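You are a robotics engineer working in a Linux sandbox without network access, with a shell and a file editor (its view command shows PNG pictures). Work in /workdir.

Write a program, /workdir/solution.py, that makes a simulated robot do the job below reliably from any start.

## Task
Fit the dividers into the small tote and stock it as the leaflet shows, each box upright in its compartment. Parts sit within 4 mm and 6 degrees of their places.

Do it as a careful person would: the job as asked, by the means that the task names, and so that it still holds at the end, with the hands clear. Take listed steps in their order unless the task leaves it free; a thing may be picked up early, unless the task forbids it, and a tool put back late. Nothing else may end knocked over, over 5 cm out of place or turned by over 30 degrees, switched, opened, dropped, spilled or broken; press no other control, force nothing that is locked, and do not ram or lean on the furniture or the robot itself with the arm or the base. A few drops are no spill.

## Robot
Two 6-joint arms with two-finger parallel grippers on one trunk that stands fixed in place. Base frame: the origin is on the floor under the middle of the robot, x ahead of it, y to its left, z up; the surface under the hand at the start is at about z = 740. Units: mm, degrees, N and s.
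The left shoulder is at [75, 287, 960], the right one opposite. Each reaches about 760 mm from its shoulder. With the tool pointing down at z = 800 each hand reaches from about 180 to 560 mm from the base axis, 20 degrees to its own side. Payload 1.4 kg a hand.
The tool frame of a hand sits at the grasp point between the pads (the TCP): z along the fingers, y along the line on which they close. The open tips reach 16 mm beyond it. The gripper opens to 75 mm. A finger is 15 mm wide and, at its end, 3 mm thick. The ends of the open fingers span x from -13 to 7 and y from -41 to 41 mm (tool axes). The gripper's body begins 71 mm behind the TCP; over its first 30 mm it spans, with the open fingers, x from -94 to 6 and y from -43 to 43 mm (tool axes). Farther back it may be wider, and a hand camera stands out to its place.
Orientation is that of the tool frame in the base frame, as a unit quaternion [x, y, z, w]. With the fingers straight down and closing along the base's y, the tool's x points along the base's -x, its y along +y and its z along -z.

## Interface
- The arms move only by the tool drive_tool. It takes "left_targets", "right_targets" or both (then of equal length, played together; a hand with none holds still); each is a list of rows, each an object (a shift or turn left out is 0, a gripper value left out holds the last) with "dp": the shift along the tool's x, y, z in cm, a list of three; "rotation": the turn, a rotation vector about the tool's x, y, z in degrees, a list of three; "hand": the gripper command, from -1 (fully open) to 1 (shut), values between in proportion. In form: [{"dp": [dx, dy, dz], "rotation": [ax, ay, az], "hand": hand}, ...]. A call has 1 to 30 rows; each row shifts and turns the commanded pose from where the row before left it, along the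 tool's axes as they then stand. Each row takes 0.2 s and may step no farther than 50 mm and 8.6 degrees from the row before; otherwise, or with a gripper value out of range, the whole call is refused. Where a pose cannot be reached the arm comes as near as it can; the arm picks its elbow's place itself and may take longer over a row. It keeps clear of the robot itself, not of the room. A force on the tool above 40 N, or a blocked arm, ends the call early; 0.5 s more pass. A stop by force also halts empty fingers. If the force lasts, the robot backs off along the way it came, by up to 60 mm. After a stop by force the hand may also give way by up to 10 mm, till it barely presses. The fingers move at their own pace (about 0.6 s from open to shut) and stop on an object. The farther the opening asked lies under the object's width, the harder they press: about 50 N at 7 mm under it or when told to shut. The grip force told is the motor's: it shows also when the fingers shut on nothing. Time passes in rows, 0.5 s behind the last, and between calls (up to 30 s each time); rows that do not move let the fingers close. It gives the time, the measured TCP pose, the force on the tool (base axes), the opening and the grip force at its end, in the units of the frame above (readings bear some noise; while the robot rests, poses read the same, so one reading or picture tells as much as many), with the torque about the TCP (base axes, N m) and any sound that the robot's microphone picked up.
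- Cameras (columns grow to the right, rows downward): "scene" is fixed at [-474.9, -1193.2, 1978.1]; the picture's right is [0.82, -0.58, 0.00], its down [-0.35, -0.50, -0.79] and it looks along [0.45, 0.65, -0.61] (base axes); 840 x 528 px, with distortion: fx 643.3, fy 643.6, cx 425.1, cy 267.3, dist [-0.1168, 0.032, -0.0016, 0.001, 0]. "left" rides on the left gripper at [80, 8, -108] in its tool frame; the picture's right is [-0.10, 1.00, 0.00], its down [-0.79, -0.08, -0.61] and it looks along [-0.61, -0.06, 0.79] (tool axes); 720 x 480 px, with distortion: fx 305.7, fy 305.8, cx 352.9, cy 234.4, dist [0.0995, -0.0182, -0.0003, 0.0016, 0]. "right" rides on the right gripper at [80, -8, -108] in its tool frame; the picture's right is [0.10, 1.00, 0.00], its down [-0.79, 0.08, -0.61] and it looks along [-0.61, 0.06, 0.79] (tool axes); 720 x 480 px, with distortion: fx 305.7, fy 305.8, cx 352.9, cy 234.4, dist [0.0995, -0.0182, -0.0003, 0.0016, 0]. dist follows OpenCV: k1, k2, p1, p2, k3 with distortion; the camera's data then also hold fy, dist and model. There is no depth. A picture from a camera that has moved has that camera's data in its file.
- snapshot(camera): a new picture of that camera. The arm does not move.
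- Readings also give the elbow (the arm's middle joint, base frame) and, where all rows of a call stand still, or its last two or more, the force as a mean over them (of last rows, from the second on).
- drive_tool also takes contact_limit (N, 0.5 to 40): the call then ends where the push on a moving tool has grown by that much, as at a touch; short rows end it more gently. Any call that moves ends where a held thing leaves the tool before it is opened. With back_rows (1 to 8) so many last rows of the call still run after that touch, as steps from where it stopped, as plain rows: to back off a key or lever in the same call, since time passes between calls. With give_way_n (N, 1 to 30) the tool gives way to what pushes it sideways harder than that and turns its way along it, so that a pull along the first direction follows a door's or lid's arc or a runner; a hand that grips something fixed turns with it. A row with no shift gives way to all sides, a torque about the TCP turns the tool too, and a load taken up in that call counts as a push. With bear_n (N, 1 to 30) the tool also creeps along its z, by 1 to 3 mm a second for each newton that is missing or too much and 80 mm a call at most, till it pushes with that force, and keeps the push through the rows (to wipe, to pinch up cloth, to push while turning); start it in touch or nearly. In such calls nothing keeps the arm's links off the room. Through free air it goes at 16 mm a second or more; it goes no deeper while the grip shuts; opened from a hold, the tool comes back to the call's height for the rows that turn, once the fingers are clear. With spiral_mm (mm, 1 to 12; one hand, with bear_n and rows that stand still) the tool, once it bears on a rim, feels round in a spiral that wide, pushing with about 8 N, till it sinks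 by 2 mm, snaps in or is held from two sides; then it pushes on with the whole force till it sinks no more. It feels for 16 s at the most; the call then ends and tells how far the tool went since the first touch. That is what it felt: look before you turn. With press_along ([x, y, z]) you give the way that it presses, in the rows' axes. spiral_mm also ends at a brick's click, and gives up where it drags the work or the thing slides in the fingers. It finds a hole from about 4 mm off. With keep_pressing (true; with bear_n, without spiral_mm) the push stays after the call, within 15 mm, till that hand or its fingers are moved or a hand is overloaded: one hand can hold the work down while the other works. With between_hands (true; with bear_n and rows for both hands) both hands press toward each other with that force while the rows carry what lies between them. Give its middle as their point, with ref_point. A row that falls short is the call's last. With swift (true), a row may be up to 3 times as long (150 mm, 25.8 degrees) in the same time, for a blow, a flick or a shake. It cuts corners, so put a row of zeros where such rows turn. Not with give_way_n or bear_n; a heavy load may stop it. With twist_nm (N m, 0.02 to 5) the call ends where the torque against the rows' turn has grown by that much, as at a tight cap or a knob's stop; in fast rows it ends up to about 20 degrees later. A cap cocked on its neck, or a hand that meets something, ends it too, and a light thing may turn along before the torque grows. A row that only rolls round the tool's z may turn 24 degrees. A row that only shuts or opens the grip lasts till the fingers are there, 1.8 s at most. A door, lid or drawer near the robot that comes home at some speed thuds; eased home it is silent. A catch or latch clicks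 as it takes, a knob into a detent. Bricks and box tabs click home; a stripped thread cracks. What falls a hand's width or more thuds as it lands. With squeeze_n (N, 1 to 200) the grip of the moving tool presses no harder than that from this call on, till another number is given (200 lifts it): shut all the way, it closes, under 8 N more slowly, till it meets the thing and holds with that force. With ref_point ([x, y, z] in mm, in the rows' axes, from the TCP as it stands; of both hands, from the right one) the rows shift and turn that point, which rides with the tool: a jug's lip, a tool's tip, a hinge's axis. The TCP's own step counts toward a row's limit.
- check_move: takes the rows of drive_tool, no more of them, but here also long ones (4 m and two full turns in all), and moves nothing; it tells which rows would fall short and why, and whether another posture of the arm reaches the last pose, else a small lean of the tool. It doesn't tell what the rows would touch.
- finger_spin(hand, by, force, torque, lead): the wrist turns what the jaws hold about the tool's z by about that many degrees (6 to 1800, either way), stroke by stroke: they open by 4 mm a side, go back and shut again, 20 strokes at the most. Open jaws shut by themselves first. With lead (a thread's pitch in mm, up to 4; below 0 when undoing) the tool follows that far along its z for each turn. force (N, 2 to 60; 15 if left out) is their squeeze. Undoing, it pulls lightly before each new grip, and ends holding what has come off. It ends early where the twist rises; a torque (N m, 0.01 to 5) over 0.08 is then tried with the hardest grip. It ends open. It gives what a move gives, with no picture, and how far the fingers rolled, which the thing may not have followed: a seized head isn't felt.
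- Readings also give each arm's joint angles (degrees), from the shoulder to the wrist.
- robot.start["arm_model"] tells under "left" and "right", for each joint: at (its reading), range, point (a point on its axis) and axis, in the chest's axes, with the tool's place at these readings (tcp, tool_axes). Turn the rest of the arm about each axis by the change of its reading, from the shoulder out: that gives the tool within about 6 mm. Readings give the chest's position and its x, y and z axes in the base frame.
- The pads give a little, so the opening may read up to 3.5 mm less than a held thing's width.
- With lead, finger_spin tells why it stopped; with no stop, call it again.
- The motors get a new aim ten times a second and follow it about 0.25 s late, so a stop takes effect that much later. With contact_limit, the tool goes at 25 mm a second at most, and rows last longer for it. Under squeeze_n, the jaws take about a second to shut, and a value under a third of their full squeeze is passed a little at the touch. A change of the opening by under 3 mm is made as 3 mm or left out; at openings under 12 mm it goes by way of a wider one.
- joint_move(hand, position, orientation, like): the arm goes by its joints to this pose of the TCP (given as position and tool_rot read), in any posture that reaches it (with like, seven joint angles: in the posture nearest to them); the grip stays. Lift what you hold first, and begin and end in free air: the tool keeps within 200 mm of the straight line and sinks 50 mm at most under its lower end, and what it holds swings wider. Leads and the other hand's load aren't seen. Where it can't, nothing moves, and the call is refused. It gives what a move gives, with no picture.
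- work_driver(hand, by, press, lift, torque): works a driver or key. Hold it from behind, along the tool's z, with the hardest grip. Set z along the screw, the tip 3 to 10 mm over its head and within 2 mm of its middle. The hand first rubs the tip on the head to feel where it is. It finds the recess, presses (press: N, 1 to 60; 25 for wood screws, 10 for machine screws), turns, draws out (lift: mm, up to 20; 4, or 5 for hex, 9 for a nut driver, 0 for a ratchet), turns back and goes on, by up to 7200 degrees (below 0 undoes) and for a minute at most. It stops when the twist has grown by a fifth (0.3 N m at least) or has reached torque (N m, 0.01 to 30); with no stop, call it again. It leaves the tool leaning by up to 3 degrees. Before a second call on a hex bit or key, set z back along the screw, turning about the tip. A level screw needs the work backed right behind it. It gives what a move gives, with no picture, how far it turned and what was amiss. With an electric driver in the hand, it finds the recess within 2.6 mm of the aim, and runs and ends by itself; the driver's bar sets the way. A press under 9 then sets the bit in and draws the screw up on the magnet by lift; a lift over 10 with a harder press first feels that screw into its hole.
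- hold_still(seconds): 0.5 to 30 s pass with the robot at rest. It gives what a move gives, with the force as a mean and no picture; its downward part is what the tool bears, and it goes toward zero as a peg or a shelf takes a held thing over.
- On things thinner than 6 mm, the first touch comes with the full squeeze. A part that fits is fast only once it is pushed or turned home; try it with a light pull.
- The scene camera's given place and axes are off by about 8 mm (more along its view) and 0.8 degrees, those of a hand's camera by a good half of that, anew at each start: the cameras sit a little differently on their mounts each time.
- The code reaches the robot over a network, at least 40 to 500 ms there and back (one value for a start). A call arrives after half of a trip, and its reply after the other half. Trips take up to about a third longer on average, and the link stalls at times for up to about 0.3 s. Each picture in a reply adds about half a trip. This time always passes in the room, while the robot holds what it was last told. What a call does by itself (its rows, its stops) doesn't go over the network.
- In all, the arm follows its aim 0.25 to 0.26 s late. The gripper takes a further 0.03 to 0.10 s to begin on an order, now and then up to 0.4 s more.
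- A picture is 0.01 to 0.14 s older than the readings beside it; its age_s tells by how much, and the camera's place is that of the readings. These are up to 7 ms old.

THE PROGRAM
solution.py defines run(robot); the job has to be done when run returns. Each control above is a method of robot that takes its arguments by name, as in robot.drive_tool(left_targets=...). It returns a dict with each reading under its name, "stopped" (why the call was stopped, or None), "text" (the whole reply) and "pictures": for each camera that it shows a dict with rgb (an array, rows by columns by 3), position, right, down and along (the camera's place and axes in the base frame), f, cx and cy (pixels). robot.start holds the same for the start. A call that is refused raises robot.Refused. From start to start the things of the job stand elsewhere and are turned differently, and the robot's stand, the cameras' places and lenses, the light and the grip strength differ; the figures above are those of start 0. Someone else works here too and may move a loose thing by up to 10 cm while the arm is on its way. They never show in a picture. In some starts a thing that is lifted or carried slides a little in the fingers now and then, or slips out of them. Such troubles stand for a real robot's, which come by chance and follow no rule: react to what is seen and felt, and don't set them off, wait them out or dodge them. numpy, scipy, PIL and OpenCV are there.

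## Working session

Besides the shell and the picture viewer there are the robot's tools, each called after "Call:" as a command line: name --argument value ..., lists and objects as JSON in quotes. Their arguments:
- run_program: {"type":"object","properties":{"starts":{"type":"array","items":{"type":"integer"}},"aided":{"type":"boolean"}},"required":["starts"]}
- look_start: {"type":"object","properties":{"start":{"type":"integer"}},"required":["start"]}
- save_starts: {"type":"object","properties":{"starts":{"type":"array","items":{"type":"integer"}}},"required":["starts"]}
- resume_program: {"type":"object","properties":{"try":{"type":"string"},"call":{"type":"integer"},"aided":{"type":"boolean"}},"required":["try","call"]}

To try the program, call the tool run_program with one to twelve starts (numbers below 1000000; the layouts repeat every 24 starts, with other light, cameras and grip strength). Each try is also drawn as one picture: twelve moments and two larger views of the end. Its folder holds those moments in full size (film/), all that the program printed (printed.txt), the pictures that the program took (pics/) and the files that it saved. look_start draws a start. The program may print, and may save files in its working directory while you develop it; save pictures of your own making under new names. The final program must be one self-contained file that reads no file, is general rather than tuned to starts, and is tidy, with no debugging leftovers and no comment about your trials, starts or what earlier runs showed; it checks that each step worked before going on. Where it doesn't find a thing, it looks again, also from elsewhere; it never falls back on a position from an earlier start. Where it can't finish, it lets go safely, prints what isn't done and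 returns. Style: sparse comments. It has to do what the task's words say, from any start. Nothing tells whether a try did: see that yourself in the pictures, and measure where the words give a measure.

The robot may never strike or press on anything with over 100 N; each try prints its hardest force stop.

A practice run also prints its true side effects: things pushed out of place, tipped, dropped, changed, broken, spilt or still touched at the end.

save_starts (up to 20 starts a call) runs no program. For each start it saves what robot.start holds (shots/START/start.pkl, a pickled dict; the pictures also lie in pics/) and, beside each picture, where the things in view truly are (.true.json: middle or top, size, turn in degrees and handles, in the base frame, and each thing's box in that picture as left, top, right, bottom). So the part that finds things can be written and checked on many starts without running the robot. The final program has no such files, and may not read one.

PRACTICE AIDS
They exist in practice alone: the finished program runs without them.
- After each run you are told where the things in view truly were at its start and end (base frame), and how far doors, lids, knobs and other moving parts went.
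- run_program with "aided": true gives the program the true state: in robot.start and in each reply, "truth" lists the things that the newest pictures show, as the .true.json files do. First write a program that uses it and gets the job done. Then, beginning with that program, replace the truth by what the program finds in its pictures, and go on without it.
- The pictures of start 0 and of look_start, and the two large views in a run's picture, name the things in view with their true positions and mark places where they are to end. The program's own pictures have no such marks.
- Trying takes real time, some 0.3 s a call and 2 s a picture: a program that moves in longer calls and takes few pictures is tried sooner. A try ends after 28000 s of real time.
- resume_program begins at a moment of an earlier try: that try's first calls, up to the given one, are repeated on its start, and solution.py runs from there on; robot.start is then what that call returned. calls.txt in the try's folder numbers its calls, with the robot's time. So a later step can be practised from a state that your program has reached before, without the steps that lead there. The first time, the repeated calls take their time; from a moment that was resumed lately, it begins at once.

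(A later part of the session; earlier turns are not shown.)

```bash
cd /workdir && cat mod/i_plan.py
```

```text
# ---------------------------------------------------------------- planning

Move = collections.namedtuple("Move", "cost arm thing grasp goal handover", defaults=[False])
NO_MOVE = Move(np.inf, None, None, None, None)
EASY, HARD = 15, 40


def cheapest(moves):
    return min([NO_MOVE, *moves], key=lambda move: move.cost)


def grasps_from_above(pitches, alongs, levels, scale):
    """Tool poses whose fingertips reach down to the levels, and what speaks against each."""
    pitch, along, level = grid(pitches, alongs, levels).T
    tip = 15 * np.cos(np.radians(pitch)) + 6 * abs(np.sin(np.radians(pitch)))
    return shift(along, 0, level + tip) @ pointing(0, pitch), (along / scale) ** 2 + (pitch / 20) ** 2


def grasps_of(kind, any_side=False):
    """Tool poses in a thing's frame, and what speaks against each."""
    half = SHAPES[kind].half
    if kind in BOXES:
        grasps, costs = grasps_from_above((-20, -10, 0, 10, 20, 30, 37, 44, 51, 58, 65, 71), (0, -6, -12, -17), [half[2] - 22], 6)
        more, extra = grasps_from_above(range(-90, 91, 9), [0], (-8, 6), 6)
        extra = 3 + extra / 10
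    else:
        alongs = np.arange(24 - half[0], half[0] - 22, 7)
        grasps, costs = grasps_from_above((-40, -30, -20, -10, 0, 10, 20, 30, 37, 44, 51, 58), alongs, [half[2] - 22], 28)
        more, extra = grasps_from_above(range(-20, 41, 10), alongs[::2], (-3, -8), 28)
        more, extra = turn(X, 90) @ more, 12 + 2 * extra
    if not any_side:
        return grasps, costs
    grasps, costs = np.concatenate([grasps, more]), np.concatenate([costs, extra])
    return np.concatenate([grasps, turn(X, 180) @ grasps]), np.tile(costs, 2)


def crowding(grasps):
    """What speaks against a grasp of a divider if the other hand is to take it by the middle."""
    hand = apply(grasps, np.array([(0, 0, 0), (-94, 0, -60), (90, 0, -120)]))[..., 0]
    return (np.maximum(45 - (hand * np.sign(hand[..., :1])).min(-1), 0) / 14) ** 2


def openings_for(kind, grasp):
    """How far the fingers may open beside a thing, the widest first."""
    width = 2 * abs(grasp[..., :3, 1]) @ SHAPES[kind].half
    return np.minimum(width[..., None] + (23, 18, 14, 10), 75)


class Planner(Cell):
    def __init__(self, robot):
        super().__init__(robot)
        self.setbacks, self.errand = [], None

    def place_of(self, slot):
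        return self.world.tote.pose() @ slot[1]

    def occupant(self, slot):
        """The thing that stands in a slot, well or not."""
        for thing in self.world.of_kind(slot[0]):
            twist = misfit(thing.kind, thing.pose(), self.place_of(slot))
            if not thing.held and norm(twist[:3]) < 20 and norm(twist[3:]) < 25:
                return thing
        return None

    def loose(self):
        placed = [self.occupant(slot) for slot in SLOTS]
        return [thing for thing in self.world.things if thing not in placed and thing.kind in (*BOXES, *DIVIDERS)]

    def strain(self, arm, thing, T, grasps, rise, but=(), least=1, askew=0):
        """What it costs to have the thing at T in each grasp and each of its like turns; infinite where it cannot be."""
        tools = T @ turn(Z, askew) @ turns_of(thing.kind) @ grasps[:, None]
        rises = pose(way_out(tools)[:, :, None] * np.array([[0], [45], [rise]]))
        joints = arm.joints_for(rises @ tools[:, :, None])
        margin = joint_margin(joints).min(-1)
        able = margin > least + 2
        cost = np.where(able, np.maximum(12 - margin, 0) / 2, np.inf)
        if able.any():
            openings = openings_for(thing.kind, inverse(T) @ tools[able])[:, -1].repeat(2)
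            room = arm.clearance(joints[able][:, :2].reshape(-1, 6), self.obstacles(but=[thing, *but]),
                                 openings, between=thing.solids(T)).reshape(-1, 2).min(1)
            cost[able] += np.where(room > least, np.maximum(7 - room, 0), np.inf)
        for limb, tool in self.setbacks:
            if limb is arm:
                off = inverse(tool) @ tools
                cost += 12 * np.exp(-(norm(off[..., :3, 3]) / 30) ** 2 - 12 * (3 - np.trace(off[..., :3, :3], 0, -2, -1)))
        return cost

    def best_move(self, thing, goal, memo, start=None, but=(), rise=88):
        """The cheapest way to bring a thing to a goal in one hold, as if the things in but were not there.

        Without a goal, it is the best hold for a handover. A box that cannot be taken squarely is taken askew.
        """
        start = thing.pose() if start is None else start
        any_side = thing.fallen and (start[2, 2] < 0.95 or goal is None or goal[2, 2] < 0.95)
        grasps, costs = grasps_of(thing.kind, any_side)

        def strain(arm, T, height, least=1, askew=0):
            key = (arm, thing, T.tobytes(), height, askew, any_side, *but)
            if key not in memo:
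                memo[key] = self.strain(arm, thing, T, grasps, height, but, least, askew)
            return memo[key]

        best = Move(np.inf, None, thing, None, goal)
        for askew, arm in itertools.product((0, -18, 18) if thing.kind in BOXES and not any_side else [0], self.arms):
            if best.cost < abs(askew) * 2:
                break
            picks = strain(arm, start, 45, -3 if thing.fallen and thing.kind in DIVIDERS else 1, askew)
            total = picks.min(1) + abs(askew) + costs * (1 + abs(askew) / 30)
            if total.min() < best.cost:
                total += crowding(grasps) - 0.6 * costs if goal is None else strain(arm, goal, rise).min(1)
                k = np.argmin(total)
                if total[k] < best.cost:
                    grasp = turn(Z, askew) @ turns_of(thing.kind)[np.argmin(picks[k])] @ grasps[k]
                    best = Move(total[k], arm, thing, grasp, goal)
        return best

    def best_way(self, thing, goal, memo, start=None, but=()):
        """The best move to a goal; that of a divider may go by way of the other hand."""
        move = self.best_move(thing, goal, memo, start, but)
        if thing.kind in DIVIDERS and move.cost > 22:
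            pick = self.best_move(thing, None, memo, start, but)
            if pick.cost + 22 < move.cost:
                return pick._replace(cost=pick.cost + 22, goal=goal, handover=True)
        return move

    def free_spots(self, box, near, away=None, lying=False):
        """Poses on the table with room around them for a box, the handiest first."""
        spots = grid(range(220, 561, 20), range(-560, 501, 20), [TABLE + 10])
        room = gap(spots, self.obstacles(but=[box]))
        free = (room > 52 + 18 * lying) & ~self.world.over_tote(spots) & (away is None or norm(spots[:, :2] - away) > 230)
        spots, room = spots[free], room[free]
        spots = spots[np.argsort(norm(spots[:, :2] - near) - 3 * room + RNG.uniform(0, 120, len(spots)))][:60]
        return (shift(spots[:, 0], spots[:, 1], TABLE + box.shape.half[0 if lying else 2])
                @ turn(Z, RNG.uniform(-180, 180, len(spots))) @ turn(Y, 90 * lying))

    def relay(self, box, goal, stops, memo):
        """The first of two moves that bring a box to its goal by way of one of the stops."""
        found = []
        for stop in stops:
            first = self.best_move(box, stop, memo)
            cost = first.cost + 6 + (self.best_move(box, goal, memo, stop).cost if first.arm else 0)
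            found += [first._replace(cost=cost)] * int(cost < np.inf)
            if len(found) > 5:
                break
        return cheapest(found)

    def detour(self, box, goal, memo):
        """The first move of a way over the table; a lying box may have to be turned before it can be stood up."""
        near = (goal + box.pose())[:2, 3] * [0.3, 0.5]
        stops = self.free_spots(box, near)
        best = self.relay(box, goal, stops, memo)
        for stop in stops[:8 * box.fallen]:
            best = best if best.arm else self.relay(box, stop, self.free_spots(box, near, lying=True)[:30], memo)
        return best

    def unblock(self, thing, goal, memo):
        """A move that takes away the box that hinders a thing most."""
        def cost(but):
            return self.best_way(thing, None if thing.fallen else goal, memo, but=but).cost

        spot, found = thing.pose()[:2, 3], []
        for box in self.loose():
            if box.kind in BOXES and box is not thing and min(norm(box.pose()[:2, 3] - [spot, goal[:2, 3]])) < 220:
                if cost([box]) + 6 < cost([]):
                    away = cheapest(self.best_move(box, stop, memo)
                                    for stop in self.free_spots(box, box.pose()[:2, 3], spot)[:12])
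                    found.append(away._replace(cost=away.cost + cost([box]) + 6 + HARD * thing.fallen))
        return cheapest(found)

    def assign(self, slots, memo):
        """A direct move for each of the slots; what has fallen is not left out."""
        moves = []
        for kind in dict.fromkeys(kind for kind, _ in slots):
            goals = [self.place_of(slot) for slot in slots if slot[0] == kind]
            things = [thing for thing in self.loose() if thing.kind == kind]
            table = [[self.best_way(thing, goal, memo) for thing in things] for goal in goals]
            moves += min(([row[k] for row, k in zip(table, order)]
                          for order in itertools.permutations(range(len(things)), min(len(goals), len(things)))),
                         key=lambda chosen: sum(min(move.cost, HARD) - 2 * HARD * move.thing.fallen for move in chosen))
        return moves

    def plan(self, slots):
        """The next move: for what has fallen, or else for the slot that is hardest to fill."""
        memo = {}
        for move in sorted(self.assign(slots, memo), key=lambda move: (not move.thing.fallen, -move.cost)):
            if move.cost > EASY:
                move = cheapest([move, self.unblock(move.thing, move.goal, memo),
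                                 self.detour(move.thing, move.goal, memo) if move.thing.kind in BOXES else NO_MOVE])
            if move.arm:
                return move
        return NO_MOVE

    def plan_drag(self, kind, slots):
        """A small move of a stand, by one of its dividers, that brings them all within easy reach; else NO_MOVE."""
        dividers = [thing for thing in self.world.of_kind(kind) if not thing.parent and not thing.fallen]
        (place, half), memo, others = self.world.stands[kind], {}, self.obstacles(but=[kind, *dividers])
        points = np.vstack([apply(place, grid(*[np.linspace(-1, 1, 9)] * 2, [1]) * half)]
                           + [apply(divider.pose(), divider.shape.edges[::3, 0]) for divider in dividers])

        def cost_after(D, divider):
            return min(self.best_way(divider, self.place_of(slot), memo, D @ divider.pose(), dividers).cost for slot in slots)

        dividers.sort(key=lambda divider: -cost_after(np.eye(4), divider))
        best = NO_MOVE._replace(cost=min(cost_after(np.eye(4), dividers[0]), 99) - 10)
        for _ in range(100 * (best.cost > 5)):
            twist = np.array([*turn(Z, RNG.uniform(0, 360))[:3, 0] * RNG.uniform(10, 38), 0, 0, RNG.uniform(-22, 22)])
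            way = place @ from_twist(np.linspace(0.2, 1, 5)[:, None] * twist) @ inverse(place)
            if gap(apply(way, points), others).min() < min(8, gap(points, others).min()):
                continue
            cost = 0
            for divider in dividers:
                if cost < best.cost:
                    cost = max(cost, cost_after(way[-1], divider) + norm(twist) / 20)
            for divider in dividers * int(cost < best.cost):
                move = self.best_move(divider, way[-1] @ divider.pose(), memo, but=dividers, rise=45)
                if cost + move.cost / 5 < best.cost:
                    best = move._replace(cost=cost + move.cost / 5)
        return best if best.arm else NO_MOVE

    def plan_handover(self, giver, goal):
        """The joints at which one arm offers its divider, and the grasp in which the other takes it."""
        divider, taker, solids, count = giver.held, self.other(giver), self.obstacles(), 4000
        grasps, costs = grasps_of(divider.kind)
        costs = np.minimum(costs + self.strain(taker, divider, goal, grasps, 88).min(1),
                           HARD + 0.4 * costs + crowding(grasps))
        grasps = (turns_of(divider.kind) @ grasps[np.argsort(costs), None]).reshape(-1, 4, 4)
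        back = shift(z=(0, -65))
        tools = (pose(RNG.uniform((240, -140, 900), (460, 140, 1050), (count, 3)))
                 @ pointing(RNG.uniform(-180, 180, count), RNG.uniform(0, 100, count)) @ turn(Z, RNG.uniform(-120, 120, count)))
        offers = giver.joints_for(tools[:, None] @ back)
        margins = joint_margin(offers).min(1)
        offered, offers, margins = tools[margins > 12] @ divider.local(), offers[margins > 12], margins[margins > 12]
        for grasp in grasps:
            takes = taker.joints_for((offered @ grasp)[:, None] @ back)
            margin = np.minimum(margins, joint_margin(takes).min(1)) * ((offered @ grasp)[:, 2, 3] > CRUISE + 25)
            for k in np.argsort(-1 * (margin > 12) * (np.minimum(margin, 25) + 10 * offered[:, 2, 2]))[:3]:
                if (margin[k] > 12
                        and taker.clearance(takes[k], solids, 26, between=divider.solids(offered[k]),
                                            other=giver.bulk(offers[k, 0], loaded=False)).min() > 8
                        and giver.clearance(offers[k], solids, 75, other=taker.bulk(takes[k, 0])).min() > 0
                        and giver.clearance(offers[k, 0], [*solids, slab(828)], load=giver.load())[0] > 10):
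                    return offers[k, 0], grasp
        raise Mishap(f"no way is found to hand the {divider.name} over")
```

```bash
cd /workdir && cat mod/j_do.py
```

```text
# ---------------------------------------------------------------- handling

RIM = 35 - FLOOR


class Handler(Planner):
    def steer(self, arm, target, error, tries, watchers=(), leash=10):
        """Corrects the tool toward target() until the pictures put error() at 1 or less; False if it stays far off."""
        def astray():
            return norm((target() - arm.pose())[:3, 3]) > leash

        for _ in range(tries):
            for _ in range(2):
                if error() > 0.8 and not astray():
                    arm.settle(target())
            for watcher in (*watchers, arm):
                self.look(watcher)
            note("steer", round(error(), 2), to_twist(inverse(target()) @ arm.pose()))
            if error() <= 1 or astray():
                break
        return error() < 2.5 and not astray()

    def widest(self, arm, thing, T, tool):
        """The widest opening that leaves the fingers some room beside the thing at T, and that room."""
        openings = openings_for(thing.kind, inverse(T) @ tool)
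        rooms = arm.clearance([arm.reach(tool)] * len(openings), self.obstacles(but=[thing]), openings,
                              between=thing.solids(T))
        return openings[np.argmax(np.minimum(rooms, 4) > min(rooms.max(), 4) - 0.3)], rooms.max()

    @staticmethod
    def grips(arm, thing):
        """Whether the fingers press on something as wide as the thing."""
        width = 2 * thing.shape.half[np.argmax(abs(arm.pose()[:3, 1] @ thing.pose()[:3, :3]))]
        return arm.grip_force > 2 and abs(arm.opening - width + 1) < (4 if width > 10 else 1.2)

    def holding(self, arm):
        return arm.held is not None and self.grips(arm, arm.held)

    def approach(self, arm, thing, grasp):
        """Brings the open fingers round a thing."""
        planned = thing.pose()

        def target(off=0):
            if thing not in self.world.things or norm(to_twist(inverse(planned) @ thing.pose())) > 8 + 6 * thing.held:
                raise Mishap(f"the {thing.name} is not where it was")
            return pose(off * way_out(thing.pose() @ grasp)) @ thing.pose() @ grasp

        def error():
            return max(abs(to_twist(inverse(target()) @ arm.pose())) / (3, 1.8, 2.5, 1.2, 1.5, 1.2))

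        arm.set_opening(self.widest(arm, thing, planned, target())[0])
        self.travel(arm, arm.reach(arm.raised(target(), max(CRUISE - target()[2, 3], 45) + 20 * thing.held, way_out(target()))))
        if self.look(arm).get(thing, 0) < 0.6 and self.look(arm).get(thing, 0) < 0.6:
            self.setbacks.append((arm, target()))
            if not thing.held:
                self.world.lose(thing)
            raise Mishap(f"the {thing.name} is not seen at its place")
        if self.widest(arm, thing, thing.pose(), target())[1] < -1 - 4 * thing.fallen:
            raise Mishap(f"there is no room to take the {thing.name}")
        arm.glide(target(28), dither=DITHER[2:])
        self.look(arm)
        arm.glide(target())
        if not self.steer(arm, target, error, 3, leash=12):
            self.setbacks.append((arm, target()))
            raise Mishap(f"the fingers do not get round the {thing.name}")

    def grip(self, arm, thing, grasp):
        self.approach(arm, thing, grasp)
        seen = inverse(arm.pose()) @ thing.pose()
        arm.set_opening(0, squeeze_n=20 if arm.opening > 50 else 200)
        note("grip", arm.opening)
        if not self.grips(arm, thing):
            self.setbacks.append((arm, arm.pose()))
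            raise Mishap(f"the {thing.name} is not in the grip")
        self.world.take_up(arm, thing, seen)

    def check_hold(self, arm, watcher=None):
        """Finds in pictures how the load sits in the fingers."""
        thing = arm.held
        for slack in (1.5, 5, 15):
            thing.loosen(thing.leeway(slack, slack, slack / 10))
            share = self.look(watcher or arm).get(thing, 0)
            note("hold", arm.opening, to_twist(inverse(thing.local())))
            if share > 0.55 and self.holding(arm):
                return
        raise Mishap(f"the {thing.name} has slipped")

    def hoist(self, arm):
        """Lifts the load until it clears everything that stands on the table."""
        arm.lift(max(TABLE + 112 - arm.held.corners()[:, 2].min(), 0))
        self.check_hold(arm)

    def let_go(self, arm, T):
        opening = self.widest(arm, arm.held, T, arm.pose())[0]
        self.world.set_free(arm, T)
        arm.set_opening(opening)
        arm.withdraw()
        self.look(arm)

    def facing(self, arm, goal):
        """The like turn of a goal that suits the arm's present hold best, or None."""
        thing = arm.held
        cost = self.strain(arm, thing, goal, inverse(thing.local())[None], 80, least=-2)[0]
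        return goal @ turns_of(thing.kind)[np.argmin(cost)] if cost.min() < np.inf else None

    def follower(self, goal):
        """A function that gives the goal, which moves with the tote if it lies in it."""
        local = inverse(self.world.tote.pose()) @ goal
        return (lambda: self.world.tote.pose() @ local) if self.world.over_tote(goal[:3, 3]) else (lambda: goal)

    def set_box(self, arm, goal, from_above=True):
        box, place = arm.held, self.follower(goal)

        def tool(rise):
            return shift(z=rise) @ place() @ inverse(box.local())

        def miss(rise):
            """The twist from the place to the box, along the table's axes."""
            middle = pose(place()[:3, 3])
            return to_twist(inverse(shift(z=rise) @ middle) @ box.pose() @ inverse(place()) @ middle)

        def stage(rise, tolerance, tries, speed, leash=10):
            arm.glide(tool(rise), speed)
            box.loosen(box.leeway(0.4, 0.4, 0.04))
            if not self.steer(arm, lambda: tool(rise), lambda: max(abs(miss(rise)) / tolerance), tries, leash=leash):
                raise Mishap(f"the {box.name} does not go down to its place")

        if from_above:
            self.travel(arm, arm.reach(arm.raised(tool(0), 112)))
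            self.check_hold(arm)
            stage(RIM + 7, (2, 2, 3, 1.5, 1.5, 2), 4, 15, leash=25)
            stage(RIM - 18, (2.5, 2.5, 4, 1.5, 1.5, 2), 2, 6)
        stage(5, (1.3, 1.3, 2.5, 1, 1, 1.5), 3, 12)
        for _ in range(4):
            arm.settle(tool(-0.5))
            if max(abs(miss(0)[:3]) / (1, 1, 1.5)) < 1:
                break
        note("down", miss(0))
        self.let_go(arm, pose(place()[:3, 3]) @ from_twist(miss(0) * ON_TABLE) @ pose(rotation=place()[:3, :3]))
        note("SET", misfit(box.kind, box.pose(), place()))

    def watch(self, arm, place):
        """Brings the other hand's camera to where it sees both ends of the divider and of its place."""
        divider, watcher = arm.held, self.other(arm)
        half = divider.shape.half[0]
        marks = apply(place, np.vstack([grid((-half, half), [0], RIM + np.array([-22, 8, 38])),
                                        grid((-half - 6, half + 6), (-25, 25), [38])]))

        def worth(eyes, visible):
            sight = eyes - marks.mean(0)
            return visible.mean(1) ** 6 * (1 - norm(sight) / 800) * (0.4 + abs(sight @ place[:3, 1]) / norm(sight))

        sweep = np.vstack([arm.bulk(), arm.bulk(arm.reach(place @ inverse(divider.local())))])
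        q, rating, visible = self.viewpoint(watcher, marks, worth, (150, 380), sweep, 8000)
        note("watch", rating, visible * 1)
        self.travel(watcher, q)
        self.check_hold(arm, watcher)

    def insert(self, arm, goal):
        """Tips one end of a divider in, slides it to the wall, levels it and lowers it home."""
        divider, watcher, place = arm.held, self.other(arm), self.follower(goal)
        half = divider.shape.half[0]

        def placed(rise, dip=0, slide=0):
            return place() @ shift(low * slide, 0, rise - 30) @ turn(Y, low * np.degrees(dip / half)) @ shift(z=30)

        def tool(*where):
            return placed(*where) @ inverse(divider.local())

        def ends(*where):
            """Where the two bottom corners are from their places, the low one first."""
            corners = np.array([[low * half, 0, -30], [-low * half, 0, -30]])
            return (apply(divider.pose(), corners) - apply(placed(*where), corners)) @ place()[:3, :3] * [low, 1, 1]

        def go(*where, free=True):
            arm.glide(tool(*where), 8, free=free)
            self.world.tote.loosen((0.7, 0.7, 0, 0, 0, 0.3))
            divider.loosen((0.4, 0.2, 0.4, 0.2, 0.4, 0.1))

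        def stage(where, tolerance, tries, leash=11):
            go(*where)
            arrived = self.steer(arm, lambda: tool(*where), lambda: (abs(ends(*where)) / tolerance).max(),
                                 tries, [watcher], leash)
            note("ends", where, ends(*where).ravel())
            if not arrived:
                raise Mishap(f"the {divider.name} does not go into its slots")

        def ease(end):
            outward = end * place()[:3, 0] @ unit(place()[:3, 3] - arm.stand.anchor[:3, 3])
            return min(joint_margin(arm.joints_for(tool(RIM + 12, 7, -2))), 8) + 2 * outward

        eases = {}
        for low in (-1, 1):
            eases[low] = ease(low)
        low = max(eases, key=eases.get)
        self.travel(arm, arm.reach(arm.raised(tool(0, 7, -2), RIM + 30)))
        self.check_hold(arm)
        self.watch(arm, place())
        stage((RIM + 12, 7, -2), (1.2, 1.5, 2.5), 5, leash=25)
        for press in (2.5, 4, 6):
            stage((RIM + 1, 7, -2), (1.8, 2, 3), 2)
            stage((RIM + 1, 7, 0.5), (1.5, 1.5, 2.5), 2)
            go(RIM - 12, 0, press, free=False)
            self.look(watcher)
            self.look(arm)
            note("level", press, ends(RIM - 12).ravel())
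            if ends(RIM - 12)[:, 2].max() < 6:
                break
            go(RIM + 3, 7, free=False)
        else:
            raise Mishap(f"the {divider.name} stays on the rim")
        stage((36, 0, 0), (4, 1.5, 4), 2)
        stage((12, 0, 0), (4, 3, 4), 2)
        stage((-2, 0, 0), (4, 3, 3.5), 2)
        note("home", ends(0).ravel())
        self.let_go(arm, divider.pose())
        self.look(watcher)
        note("SEATED", ends(0).ravel())

    def hand_over(self, giver, goal):
        """Passes a divider to the other arm, and returns that."""
        divider, taker = giver.held, self.other(giver)
        self.park(taker)
        offer, grasp = self.plan_handover(giver, goal)
        note("HANDOVER", offer, to_twist(grasp))
        self.travel(giver, offer)
        self.check_hold(giver)
        self.grip(taker, divider, grasp)
        giver.set_opening(min(giver.opening + 24, 75))
        giver.withdraw()
        self.park(giver)
        return taker

    def drag(self, move):
        """Moves a stand over the table by one of its dividers."""
        arm, divider, start = move.arm, move.thing, move.thing.pose()
        riders = [thing for thing in self.world.of_kind(divider.kind)
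                  if thing is not divider and not thing.parent and not thing.fallen]
        self.take(move)
        before = divider.pose()
        try:
            arm.glide(move.goal @ inverse(start) @ arm.pose(), 4)
        finally:
            twist = to_twist(inverse(start) @ divider.pose() @ inverse(before) @ start) * ON_TABLE
            D = start @ from_twist(twist) @ inverse(start)
            note("dragged", twist, to_twist(inverse(start) @ move.goal))
            for rider in riders:
                rider.attach(None, D @ rider.pose(), (3, 3, 0.1, 0.05, 0.05, 3))
            place, half = self.world.stands[divider.kind]
            self.world.stands[divider.kind] = D @ place, half
            self.let_go(arm, D @ start)

    def take(self, move):
        self.park(self.other(move.arm))
        self.grip(move.arm, move.thing, move.grasp)

    def nudge(self, move):
        """Sets a box right within its compartment."""
        self.take(move)
        self.set_box(move.arm, nearest_turn(move.thing.kind, move.thing.pose(), move.goal), from_above=False)

    def deliver(self, thing, place, handover=False):
        """Brings a held thing to place(), with a few tries."""
        for tries_left in (2, 1, 0):
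            try:
                self.hoist(thing.parent)
                for _ in range(3 * (thing.kind in DIVIDERS)):
                    if handover or self.facing(thing.parent, place()) is None:
                        self.hoist(self.hand_over(thing.parent, place()))
                        handover = False
                goal = self.facing(thing.parent, place())
                if goal is None:
                    raise Mishap(f"the {thing.name} cannot be brought to its place in this hold")
                return (self.set_box if thing.kind in BOXES else self.insert)(thing.parent, goal)
            except Mishap as mishap:
                note("RETRY", mishap)
                if not (tries_left and thing.held and self.holding(thing.parent)):
                    raise
                self.clear(self.other(thing.parent))

    def carry(self, move):
        self.errand = self.follower(move.goal)
        self.take(move)
        self.deliver(move.thing, self.errand, move.handover)

    def put_down(self, arm):
        """Sets a box that could not be delivered on a free spot of the table."""
        box, near = arm.held, arm.pose()[:2, 3] * [0.7, 1]
        for spot in (*self.free_spots(box, near), *self.free_spots(box, near, lying=True)):
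            if self.facing(arm, spot) is not None:
                return self.deliver(box, lambda: spot)
        raise Mishap(f"there is no place to put the {box.name} down")

    def clear(self, arm):
        """Opens a hand that bears no load, and takes it away from what it touched."""
        if arm.grip_force > 2:
            arm.set_opening(min(arm.opening + 16, 75))
        load = self.other(arm).held
        if arm.pose()[2, 3] < CRUISE or load and gap(arm.pose()[:3, 3], load.solids()) < 30:
            arm.withdraw()


# ---------------------------------------------------------------- the job

class Job(Handler):
    def __init__(self, robot):
        super().__init__(robot)
        self.dragged, self.studied, self.corrections = set(), set(), collections.Counter()
        self.inspected, self.focus = False, None

    def note_stands(self):
        for kind in DIVIDERS:
            poses = np.array([thing.pose() for thing in self.world.of_kind(kind) if not thing.parent and not thing.fallen])
            if len(poses) == COUNTS[kind]:
                self.world.stands[kind] = (pose([*poses[:, :2, 3].mean(0), TABLE + 11], poses[0, :3, :3]),
                                           np.array([68, 22 * len(poses) - 8, 11]))

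    def well_placed(self, slot):
        thing = self.occupant(slot)
        if thing is None:
            return False
        twist = misfit(thing.kind, thing.pose(), self.place_of(slot))
        if thing.kind in BOXES:
            return norm(twist[:2]) < 2.5 and twist[2] < 3 and norm(twist[3:]) < 4.2
        return abs(twist[1]) < 3.2 and twist[2] + abs(np.radians(twist[4])) * thing.shape.half[0] < 4

    def correct(self, slot):
        """Sets right what stands askew in a slot; False if there is nothing to do or it has been tried enough."""
        thing = self.occupant(slot)
        if thing is None or self.well_placed(slot) or self.corrections[thing] >= 3:
            return False
        self.inspect(apply(thing.pose(), thing.shape.half * CORNERS[1::2] * [1, 1, 1.1]))
        self.corrections[thing] += 0.25
        if thing is self.occupant(slot) and not self.well_placed(slot):
            self.corrections[thing] += 0.75
            self.focus, move = thing.pose(), self.best_move(thing, self.place_of(slot), {})
            note("CORRECT", thing.kind, move.cost, misfit(thing.kind, thing.pose(), move.goal))
            if move.arm:
                (self.nudge if thing.kind in BOXES else self.carry)(move)
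        return True

    def fill(self, slots):
        kind = slots[0][0]
        if kind in self.world.stands and kind not in self.dragged:
            move = self.plan_drag(kind, slots)
            if move.arm:
                note("DRAG", kind, move.arm.side, move.cost, to_twist(move.grasp), move.goal[:3, 3])
                self.focus = move.thing.pose()
                self.drag(move)
            self.dragged.add(kind)
            return
        move = self.plan(slots)
        if not move.arm:
            raise Mishap(f"no way is found to fill the place of a {kind} one")
        note("MOVE", move.thing.kind, move.arm.side, move.cost, to_twist(move.grasp), to_twist(move.thing.pose()), move.goal[:3, 3], move.handover)
        self.focus = move.thing.pose()
        self.carry(move)

    def study(self, thing):
        """Looks at a fallen thing from several sides, to learn how it lies and which end is its top."""
        self.studied.add(thing)
        for look in range(4):
            if thing in self.world.things and (look < 1 or thing.top_proof < 8):
                self.inspect(thing.corners())

    def advance(self):
        """Does the next thing; False when nothing is left to do."""
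        if self.world.missing():
            self.survey()
            if self.world.missing():
                raise Mishap("not found: " + ", ".join(self.world.missing()))
        for thing in self.world.things:
            if thing.fallen and thing not in self.studied:
                self.study(thing)
                return True
        self.note_stands()
        for step in STEPS:
            empty = [slot for slot in step if not self.occupant(slot)]
            if any(map(self.correct, step)) or empty and (self.fill(empty) or True):
                self.inspected = False
                return True
        if self.inspected:
            return False
        for arm in self.arms:
            self.park(self.other(arm))
            self.inspect(apply(self.world.tote.pose(), CORNERS[1::2] * [105, 155, 60]), [arm], (220, 400))
        self.inspected = True
        return True

    def recover(self):
        """Empties the hands, takes them clear and looks at the place of the mishap."""
        for arm in self.arms:
            if arm.held and not self.holding(arm):
                self.focus = arm.held.pose()
                self.world.lose(arm.held)
                arm.held = None
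                self.look(arm)
            if not arm.held:
                self.clear(arm)
        for arm in self.arms:
            if arm.held and arm.held.kind in BOXES:
                self.put_down(arm)
            elif arm.held:
                self.deliver(arm.held, self.errand, handover=True)
        if self.focus is not None:
            middle, self.focus = self.focus[:3, 3] * [1, 1, 0], None
            self.inspect(middle + grid((-90, 90), (-90, 90), [TABLE + 40]), ranges=(250, 400))

    def wind_up(self):
        """Lowers and lets go what is still held, and takes both arms clear."""
        for arm in sorted(self.arms, key=lambda arm: arm.held is not None):
            if self.holding(arm):
                with contextlib.suppress(Mishap):
                    arm.glide(shift(z=TABLE + 1 - arm.held.corners()[:, 2].min()) @ arm.pose(), 5, contact_limit=10)
            arm.held = None
            with contextlib.suppress(Mishap):
                self.clear(arm)
                self.park(arm)

    def do(self):
        for arm in self.arms:
            self.world.see(arm, self.robot.start["pictures"][arm.side])
        troubled, patience, best = False, 10, 0
        while patience > 0:
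            try:
                if troubled:
                    self.recover()
                troubled, patience = False, patience - 0.25
                if not self.advance():
                    break
                filled = sum(self.occupant(slot) is not None for slot in SLOTS)
                if filled > best:
                    patience, best = 10, filled
            except Mishap as mishap:
                note("MISHAP", mishap)
                print(mishap)
                troubled, patience = True, patience - 1
        self.wind_up()
        undone = [kind for kind, local in SLOTS if not (self.world.of_kind("tote") and self.well_placed((kind, local)))]
        print("Not in place: " + ", ".join(undone) if undone else "The tote is divided and stocked.")


def run(robot):
    Job(robot).do()
```

```bash
cd /workdir && ls runs | tail -30 && grep -n -E "MISHAP|RETRY|MOVE|DRAG|dragged|HANDOVER|CORRECT|STOPPED" runs/016_start12/log.txt | cut -c1-220 | head -60; cat tmp/sub.py tmp/lg.sh tmp/fin.py
```

```text
008_start12
008_start5
009_start16
009_start5
010_start0
010_start5
011_start0
012_start0
012_start22
012_start5
013_start0
013_start22
013_start5
014_start0
014_start22
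014_start5
015_start11
015_start19
015_start2
015_start3
015_start4
015_start9
016_start12
016_start19
016_start2
016_start4
016_start9
017_start2
017_start9
018_start2
36:[ 11] MOVE long left 16.06 [-38.     0.    22.96   0.   136.     0.  ] [ 271.99 -121.5   776.     -0.     -0.    -87.71] [556.86 -92.05 774.07] False
73:[ 21] RETRY the long divider does not go into its slots
93:[ 23] HANDOVER [ 51.13   1.27 139.67 -32.51  84.04 -30.02] [  60.      0.     23.99   -0.   -150.     -0.  ]
109:[ 27] RETRY the long divider is not where it was
113:[ 28] HANDOVER [ 50.27   9.81 119.64  -2.89  95.7  -24.47] [  60.      0.     23.99   -0.   -150.     -0.  ]
132:[ 33] HANDOVER [ 31.4   -2.94 109.1   34.29  70.25  91.42] [-80.     0.    23.59   0.   143.     0.  ]
231:[ 52] RETRY the long divider does not go into its slots
232:[ 52] MISHAP the long divider does not go into its slots
248:[ 53] HANDOVER [ 51.87  14.04 103.78  14.3   72.45 -43.19] [  60.      0.     23.99   -0.   -150.     -0.  ]
285:[ 58] HANDOVER [26.51 33.72 77.58 32.15 53.16 73.23] [-80.     0.    23.59   0.   143.     0.  ]
479:[103] RETRY the long divider stays on the rim
592:[131] MOVE long right 0.01 [ -3.   0.  23.   0. 180.   0.] [ 315.94 -121.55  776.03    0.02    0.09   92.02] [ 489.58 -102.29  774.15] False
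656:[154] DRAG short left 10.41 [ -2.   0.  23.   0. 180.   0.] [516.07 189.37 775.98]
666:[157] dragged [-11.7   12.98  -0.    -0.    -0.    18.68] [-14.78  19.61  -0.01   0.     0.02  19.19]
671:[158] MOVE short left 9.56 [  -5.      0.     22.1  -162.47    0.     77.49] [567.88 197.22 775.95   0.02  -0.02  96.69] [524.03 -95.04 774.14] False
795:[193] RETRY the short divider stays on the rim
901:[220] MOVE short left 178.87 [ -26.      0.     21.04 -157.43    0.     87.27] [611.17 196.21 776.05   0.01  -0.07  96.93] [ 534.24 -169.85  774.21] True
942:[224] MISHAP the short divider is not where it was
948:[225] MOVE short left 3.43 [   2.     -0.     23.59 -170.7     0.     57.11] [527.78 191.89 775.99   0.04  -0.    96.39] [522.71 -21.1  774.08] False
1052:[263] MISHAP no way is found to fill the place of a short one
1056:[264] MISHAP no way is found to fill the place of a short one
1057:[264] MISHAP no way is found to fill the place of a short one
1058:[264] MISHAP no way is found to fill the place of a short one
1059:[264] MISHAP no way is found to fill the place of a short one
1060:[264] MISHAP no way is found to fill the place of a short one
1061:[264] MISHAP no way is found to fill the place of a short one
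1062:[264] MISHAP no way is found to fill the place of a short one
def _p(f): return f if '/' in f else '/workdir/mod/'+f+('' if f.endswith('.py') else '.py')
def sub(f,a,b):
    f=_p(f);s=open(f).read(); assert s.count(a)==1,(f,a,s.count(a)); open(f,'w').write(s.replace(a,b))
def between(f,a,b,new):
    f=_p(f);s=open(f).read(); assert s.count(a)==1,(f,a,s.count(a)); i=s.index(a); j=s.index(b,i); open(f,'w').write(s[:i]+new+s[j:])
#!/bin/bash
# lg.sh run from to
awk -v a=${2:-0} -v b=${3:-9999} '{n=substr($0,2,3)+0; if(substr($0,1,1)!="[" || (n>=a&&n<=b)) print}' /workdir/runs/$1/log.txt | cut -c1-${W:-190}
import sys,pickle,re,numpy as np
sys.path.insert(0,'/workdir/tmp')
exec(open('/workdir/tmp/lib.py').read().split('def overlay')[0])
for run in sys.argv[1:]:
    d=pickle.load(open(f'/workdir/runs/{run}/log.pkl','rb'));log=open(f'/workdir/runs/{run}/log.txt').read()
    S=[r['truth'] for n,k,r in d['calls'] if n=='snapshot' and r.get('truth')]
    est=[(m[0],np.array(m[1].split(),float)) for m in re.findall(r'FINAL (\w+) \[(.*?)\]',log)]
    out=[]
    if S:
        th={(t['name'],tuple(t['centre'])):t for s in S[-2:] for t in s}.values()
        tote=[t for t in th if 'tote' in t['name']][0];T=pose(tote['centre'])@turn(Z,wrap(tote['yaw']-90,180))
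        for kind,L in SLOTS:
            c=[t for t in th if NAMES.get(t['name'])==kind and norm(apply(inverse(T),np.array([t['centre']]))[0]-L[:3,3])<20]
            e=[v[:3]-L[:3,3] for k,v in est if k==kind and norm(v[:3]-L[:3,3])<20]
            p=(apply(inverse(T),np.array([c[0]['centre']]))[0]-L[:3,3]) if c else None
            out.append(f"{kind[:2]} "+(f"{p[0]:.0f},{p[1]:.0f}" if c else '?')+(f"({e[0][0]:.1f},{e[0][1]:.1f})" if e else '(?)'))
    print(run,*[f"{w}{log.count(w)}" for w in ('RETRY','MISHAP','CORRECT','forget','REFUSED','SOUND')],'\n  ',' '.join(out))
```

```bash
cd /workdir && cat tmp/obs.py tmp/t5.py tmp/sv.py; grep -n -E "MISHAP|RETRY|MOVE|DRAG|dragged|HANDOVER|CORRECT|STOPPED" runs/016_start19/log.txt | cut -c1-200 | tail -30
```

```text
"""Passive observer: feeds a recorded run to the present perception code."""
import sys,os,pickle,re,time,types,glob,warnings
os.environ['OMP_NUM_THREADS']='1';os.environ['OPENBLAS_NUM_THREADS']='1'
warnings.simplefilter('ignore')
exec(''.join(open(f).read() for f in sorted(glob.glob(os.environ.get('MOD','/workdir/mod')+'/[a-y]_*.py'))))
exec(open('/workdir/tmp/lib.py').read().split('\n',2)[2])
cv2.setNumThreads(1)
def note(*a): pass
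class Fake:
    def __init__(s,start): s.start=start
def observe(run,upto=9999,seed=0):
    global RNG
    RNG=np.random.default_rng(seed)
    d=pickle.load(open(f'/workdir/runs/{run}/log.pkl','rb'));log=open(f'/workdir/runs/{run}/log.txt').read()
    m=re.search(r'\[ *(\d+)\] (MOVE|DRAG)',log);sv=int(m[1]) if m else 9999
    job=Job(Fake(d['start']));w=job.world;A={a.side:a for a in job.arms};n=0
    def see(arm,pic,truth):
        nonlocal n
        n+=1;w.notes=[];t=time.time();sh=w.see(arm,pic)
        if n==sv: w.surveyed=True
        return types.SimpleNamespace(n=n,job=job,w=w,arm=arm,sh=sh,truth=truth or [],pic=pic,dt=time.time()-t,sv=sv)
    for a in job.arms: yield see(a,d['start']['pictures'][a.side],d['start'].get('truth'))
    for name,k,r in d['calls']:
        if n>=upto: return
        if name=='snapshot': yield see(A[k['camera']],r['pictures'][k['camera']],r.get('truth'));continue
        if 'left_joint angles' not in r: continue
        arm=A[k.get('hand') or ('left' if 'left_targets' in k else 'right')];rows=k.get(arm.side+'_targets',[{}]);hand=rows[0].get('hand')
        T0,q0=arm.pose(),arm.q
        if hand is not None and hand<0.99 and arm.held:
            t=arm.held;T=t.pose()
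            if t.kind in BOXES and T[2,2]>.9: T=shift(*T[:2,3],TABLE+t.shape.half[2]+4*w.over_tote(T[:3,3]).item())@turn(Z,heading(T))
            elif not w.over_tote(T[:3,3]): T=shift(*T[:2,3],776)@turn(Z,heading(T))
            if job.grips(arm,t): w.set_free(arm,T)
            else: w.lose(t);arm.held=None
        for a in job.arms: a.read(r)
        if hand is not None and hand>=0.99 and w.things:
            t=min([t for t in w.things if t.kind not in('tote','leaflet')],key=lambda t:gap(T0[:3,3],t.solids()))
            if gap(T0[:3,3],t.solids())<12 and job.grips(arm,t): w.take_up(arm,t,inverse(T0)@t.pose())
        elif arm.held:
            t=arm.held
            if not job.grips(arm,t): w.lose(t);arm.held=None
            elif abs(arm.q-q0).max()>9: t.loosen(t.leeway(1.5,1.5,.15))
            elif abs(arm.q-q0).max()>.9:
                t.loosen(t.leeway(.4,.4,.1))
                if t.kind in DIVIDERS and w.of_kind('tote'): w.tote.loosen((.7,.7,0,0,0,.3))
def errors(o):
    """position errors of the things that the picture confirms, relative to the truth"""
    out={}
    for t,s in o.sh.items():
        c=[u for u in o.truth if NAMES.get(u['name'])==t.kind]
        if c: 
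            u=min(c,key=lambda u:norm(t.pose()[:3,3]-u['centre']));out[t]=t.pose()[:3,3]-u['centre']
    return out
exec(open('/workdir/tmp/lib.py').read())
note=lambda *a:None
class R: pass
def setup(s,cls=None):
    r=R();r.start=pickle.load(open(f'/workdir/shots/{s}/start.pkl','rb'));c=(cls or Planner)(r);w=c.world;w.surveyed=True
    th={}
    for f in glob.glob(f'/workdir/shots/{s}/pics/*.true.json'):
        for t in json.load(open(f))['things']: th[(t['name'],tuple(t['centre']))]=t
    for t in th.values():
        k=NAMES[t['name']];y=wrap(t['yaw']-90,180) if k=='tote' else t['yaw']
        w.things.append(Thing(w.state,k,None,pose(t['centre'])@turn(Z,y),0))
    w.things.append(Thing(w.state,'leaflet',None,shift(w.tote.pose()[0,3]+175,w.tote.pose()[1,3],868),0))
    for k,L in(('long',65),('short',65)):
        D=w.of_kind(k);w.stands[k]=(pose(np.r_[np.mean([d.pose()[:2,3] for d in D],0),751],D[0].pose()[:3,:3]),np.array([L,22*len(D)-8,11.]))
    for a in c.arms: a.q=a.aim=PARKED
    return c
def desc(g):
    z=g[:3,2];p=np.degrees(np.arctan2(z@np.cross(g[:3,1],Z)*-1 if 0 else z[:2]@(-g[:2,0])/max(norm(g[:2,0]),1e-9),-z[2]));sk=wrap(np.degrees(np.arctan2(g[1,1],g[0,1])),90)
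    if abs(g[2,1])>.5: return f"E{np.degrees(np.arcsin(abs(z[0]))):.0f}o{abs(g[0,3]):.0f}"
    return f"p{p:.0f}o{norm(g[:2,3]):.0f}"+(f"s{sk:.0f}" if abs(sk)>1 else '')
def execute(c,m,out,slots):
    cost,arm,thing,g,goal,ho=m
    rel=not any(norm(c.place_of(sl)[:3,3]-goal[:3,3])<1 for sl in slots)
    if cost>15 or rel or ho: out.append(f"{thing.kind[:3]}:{arm.side[0]}{desc(g)}c{cost:.0f}{'R' if rel else ''}{'L' if goal[2,2]<.5 else ''}")
    for it in range(3*ho):
        thing.attach(arm,inverse(g),0);arm.held=thing;arm.opening=60 if abs(g[2,1])>.5 else 3;t0=time.time()
        try: q,g=c.plan_handover(arm,goal)
        except Mishap: out.append('NOHAND');arm.held=None;break
        T=arm.pose(q)@thing.local();arm.held=None;arm=c.other(arm);s=c.strain(arm,thing,goal,g[None],80,least=-2).min()
        out.append(f">{arm.side[0]}{desc(g)}c{s:.0f}({time.time()-t0:.0f}s)")
        if s<np.inf: break
    thing.attach(None,goal,0);thing.fallen=goal[2,2]<.5
if __name__=='__main__':
  for s in eval(sys.argv[1]):
    c=setup(s);out=[];t0=time.time()
    for step in STEPS:
        kind=step[0][0]
        if kind in DIVIDERS:
            m=c.plan_drag(kind,step)
            if m.arm:
                D=m.goal@inverse(m.thing.pose());P,h=c.world.stands[kind];c.world.stands[kind]=(D@P,h)
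                for d in c.world.of_kind(kind): d.anchor=D@d.anchor
                out.append(f"DRAG{kind[0]}:{m.arm.side[0]}{desc(m.grasp)}c{m.cost:.0f}{((D@P)[:2,3]-P[:2,3]).round()}{heading(D):.0f}")
        for it in range(9):
            slots=[sl for sl in step if not c.occupant(sl)]
            if sum(k=='green' for k,_ in slots)==1 and len(slots)==1 or not slots: break
            m=c.plan(slots)
            if not m.arm:
                out.append('FAIL'+str([(k,l[:2,3].round().tolist()) for k,l in slots]))
                for k,l in slots:
                    f=[t for t in c.loose() if t.kind==k]
                    if f: out.append(str(f[0].pose()[:2,3].round()));f[0].anchor=c.world.tote.pose()@l
                break
            execute(c,m,out,slots)
        else: out.append('LOOP')
    print(s,round(time.time()-t0),*out,flush=True)
"""survey test: sv.py seeds run..."""
exec(open('/workdir/tmp/obs.py').read())
def maperr(things,truths):
    A=[];B=[]
    for kind,T in things:
        c=[u['centre'] for u in truths if NAMES.get(u['name'])==kind]
        if c:
            u=min(c,key=lambda u:norm(T[:3,3]-u))
            if norm(T[:3,3]-u)<60 or kind!='green': A.append(T[:2,3]);B.append(u[:2])
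    A,B=np.array(A),np.array(B,float);a,b=A-A.mean(0),B-B.mean(0);th=np.arctan2((a[:,0]*b[:,1]-a[:,1]*b[:,0]).sum(),(a*b).sum());R=np.array([[np.cos(th),-np.sin(th)],[np.sin(th),np.cos(th)]])
    e=norm(a@R.T-b);return '%.1f,%.1f/%d'%(np.sqrt((e**2).mean()),e.max(),len(things))
for run in sys.argv[2:]:
  for seed in map(int,sys.argv[1].split(',')):
    out=[];t0=time.time()
    for o in observe(run,30,seed):
        if o.n==1: tr=o.truth
        if o.n==10:
            e0=maperr([(t.kind,t.pose()) for t in o.w.things],tr);o.w.calibrate();break
    print(run,seed,e0,'|',*[f'{r}:{maperr(e,tr)}' for r,e in zip(o.w.ratings,o.w.each)],'miss',*o.w.missing(),f'{time.time()-t0:.0f}s',flush=True)
513:[ 80] MOVE long left 0.28 [   3.     -0.     23.81 -179.32    0.     15.69] [323.84 105.24 775.99   0.01   0.01  79.41] [475.59  64.62 774.  ] False
522:[ 81] MISHAP the long divider is not where it was
529:[ 82] MOVE long left 0.38 [  10.     -0.     23.81 -179.32    0.     15.69] [325.35  97.25 775.99   0.01   0.01  78.95] [478.07  67.43 774.  ] False
647:[108] MOVE short left 4.37 [ -9.     0.    23.99   0.   150.     0.  ] [530.58 352.18 775.99  -0.    -0.01  86.41] [505.91 -14.01 774.  ] False
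659:[110] MISHAP the short divider is not seen at its place
665:[111] MOVE short left 7.02 [ -2.     0.    23.99   0.   150.     0.  ] [574.81 349.21 776.     0.    -0.    86.29] [505.69  -8.06 774.  ] False
737:[127] RETRY the short divider does not go into its slots
809:[140] RETRY the short divider does not go into its slots
884:[167] MOVE short left 1.01 [ -2.     0.    24.15   0.   160.     0.  ] [486.78 354.53 776.     0.    -0.   -93.55] [503.41  61.1  774.  ] False
937:[183] RETRY the short divider does not go into its slots
1073:[210] MOVE short left 0.26 [   2.     -0.     23.81 -179.32    0.     15.69] [528.45 346.88 775.97  -0.    -0.01  86.62] [498.72 134.56 773.99] False
1290:[242] CORRECT short 0.26 [-0.26 -0.62  3.92  0.04 -0.44  0.34]
1446:[271] RETRY the short divider does not go into its slots
1610:[311] MOVE pink right 52.0 [  0.     0.    35.56  17.1  107.98 -12.2 ] [ 762.41 -327.54  786.49   -0.49   -0.11   40.87] [ 480. -160.  787.] False
1621:[313] MISHAP the pink box is not seen at its place
1630:[314] MOVE blue right 10.42 [  0.     0.    42.15   0.   160.     0.  ] [ 547.61 -410.66  788.      0.     -0.    -43.45] [220. -80. 788.] False
1645:[316] MISHAP the blue box is not seen at its place
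1653:[317] MOVE blue right 11.44 [  0.     0.    42.15 177.27  -0.    31.26] [ 544.71 -410.71  788.01   -0.01   -0.     46.78] [220. -60. 788.] False
1707:[329] MOVE pink right 59.42 [ -3.71  11.41  35.56  67.19  92.48 -47.93] [ 768.1  -330.23  787.02    0.     -0.     40.42] [ 440. -180.  787.] False
1714:[331] MISHAP the pink box is not seen at its place
1718:[332] MOVE pink right 65.16 [  0.     0.    35.56  17.1  107.98 -12.2 ] [ 766.17 -329.94  787.01   -0.     -0.     40.64] [ 420. -200.  787.] False
1732:[336] MISHAP the pink box is not in the grip
1738:[337] MOVE pink right 70.9 [ -3.71  11.41  35.56  67.19  92.48 -47.93] [ 766.32 -329.89  787.03   -0.01    0.     40.54] [ 400. -200.  787.] False
1745:[339] MISHAP the pink box is not seen at its place
1753:[340] MOVE pink right 76.62 [ -1.85  -5.71  35.56 -67.19  92.48  47.93] [ 766.77 -330.9   787.01    0.     -0.    -50.24] [ 420. -160.  787.] False
1764:[342] MISHAP the pink box is not seen at its place
1773:[344] MOVE pink right 82.87 [-11.41   3.71  36.78  18.04 113.91 -11.49] [ 764.54 -331.54  787.01   -0.      0.     38.17] [ 440. -180.  787.] False
1780:[346] MISHAP the pink box is not seen at its place
1784:[347] MOVE pink right 89.39 [-16.17  -5.25  35.56 -17.1  107.98  12.2 ] [ 765.55 -332.29  787.      0.     -0.    -52.17] [ 440. -200.  787.] False
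1791:[349] MISHAP the pink box is not seen at its place
```

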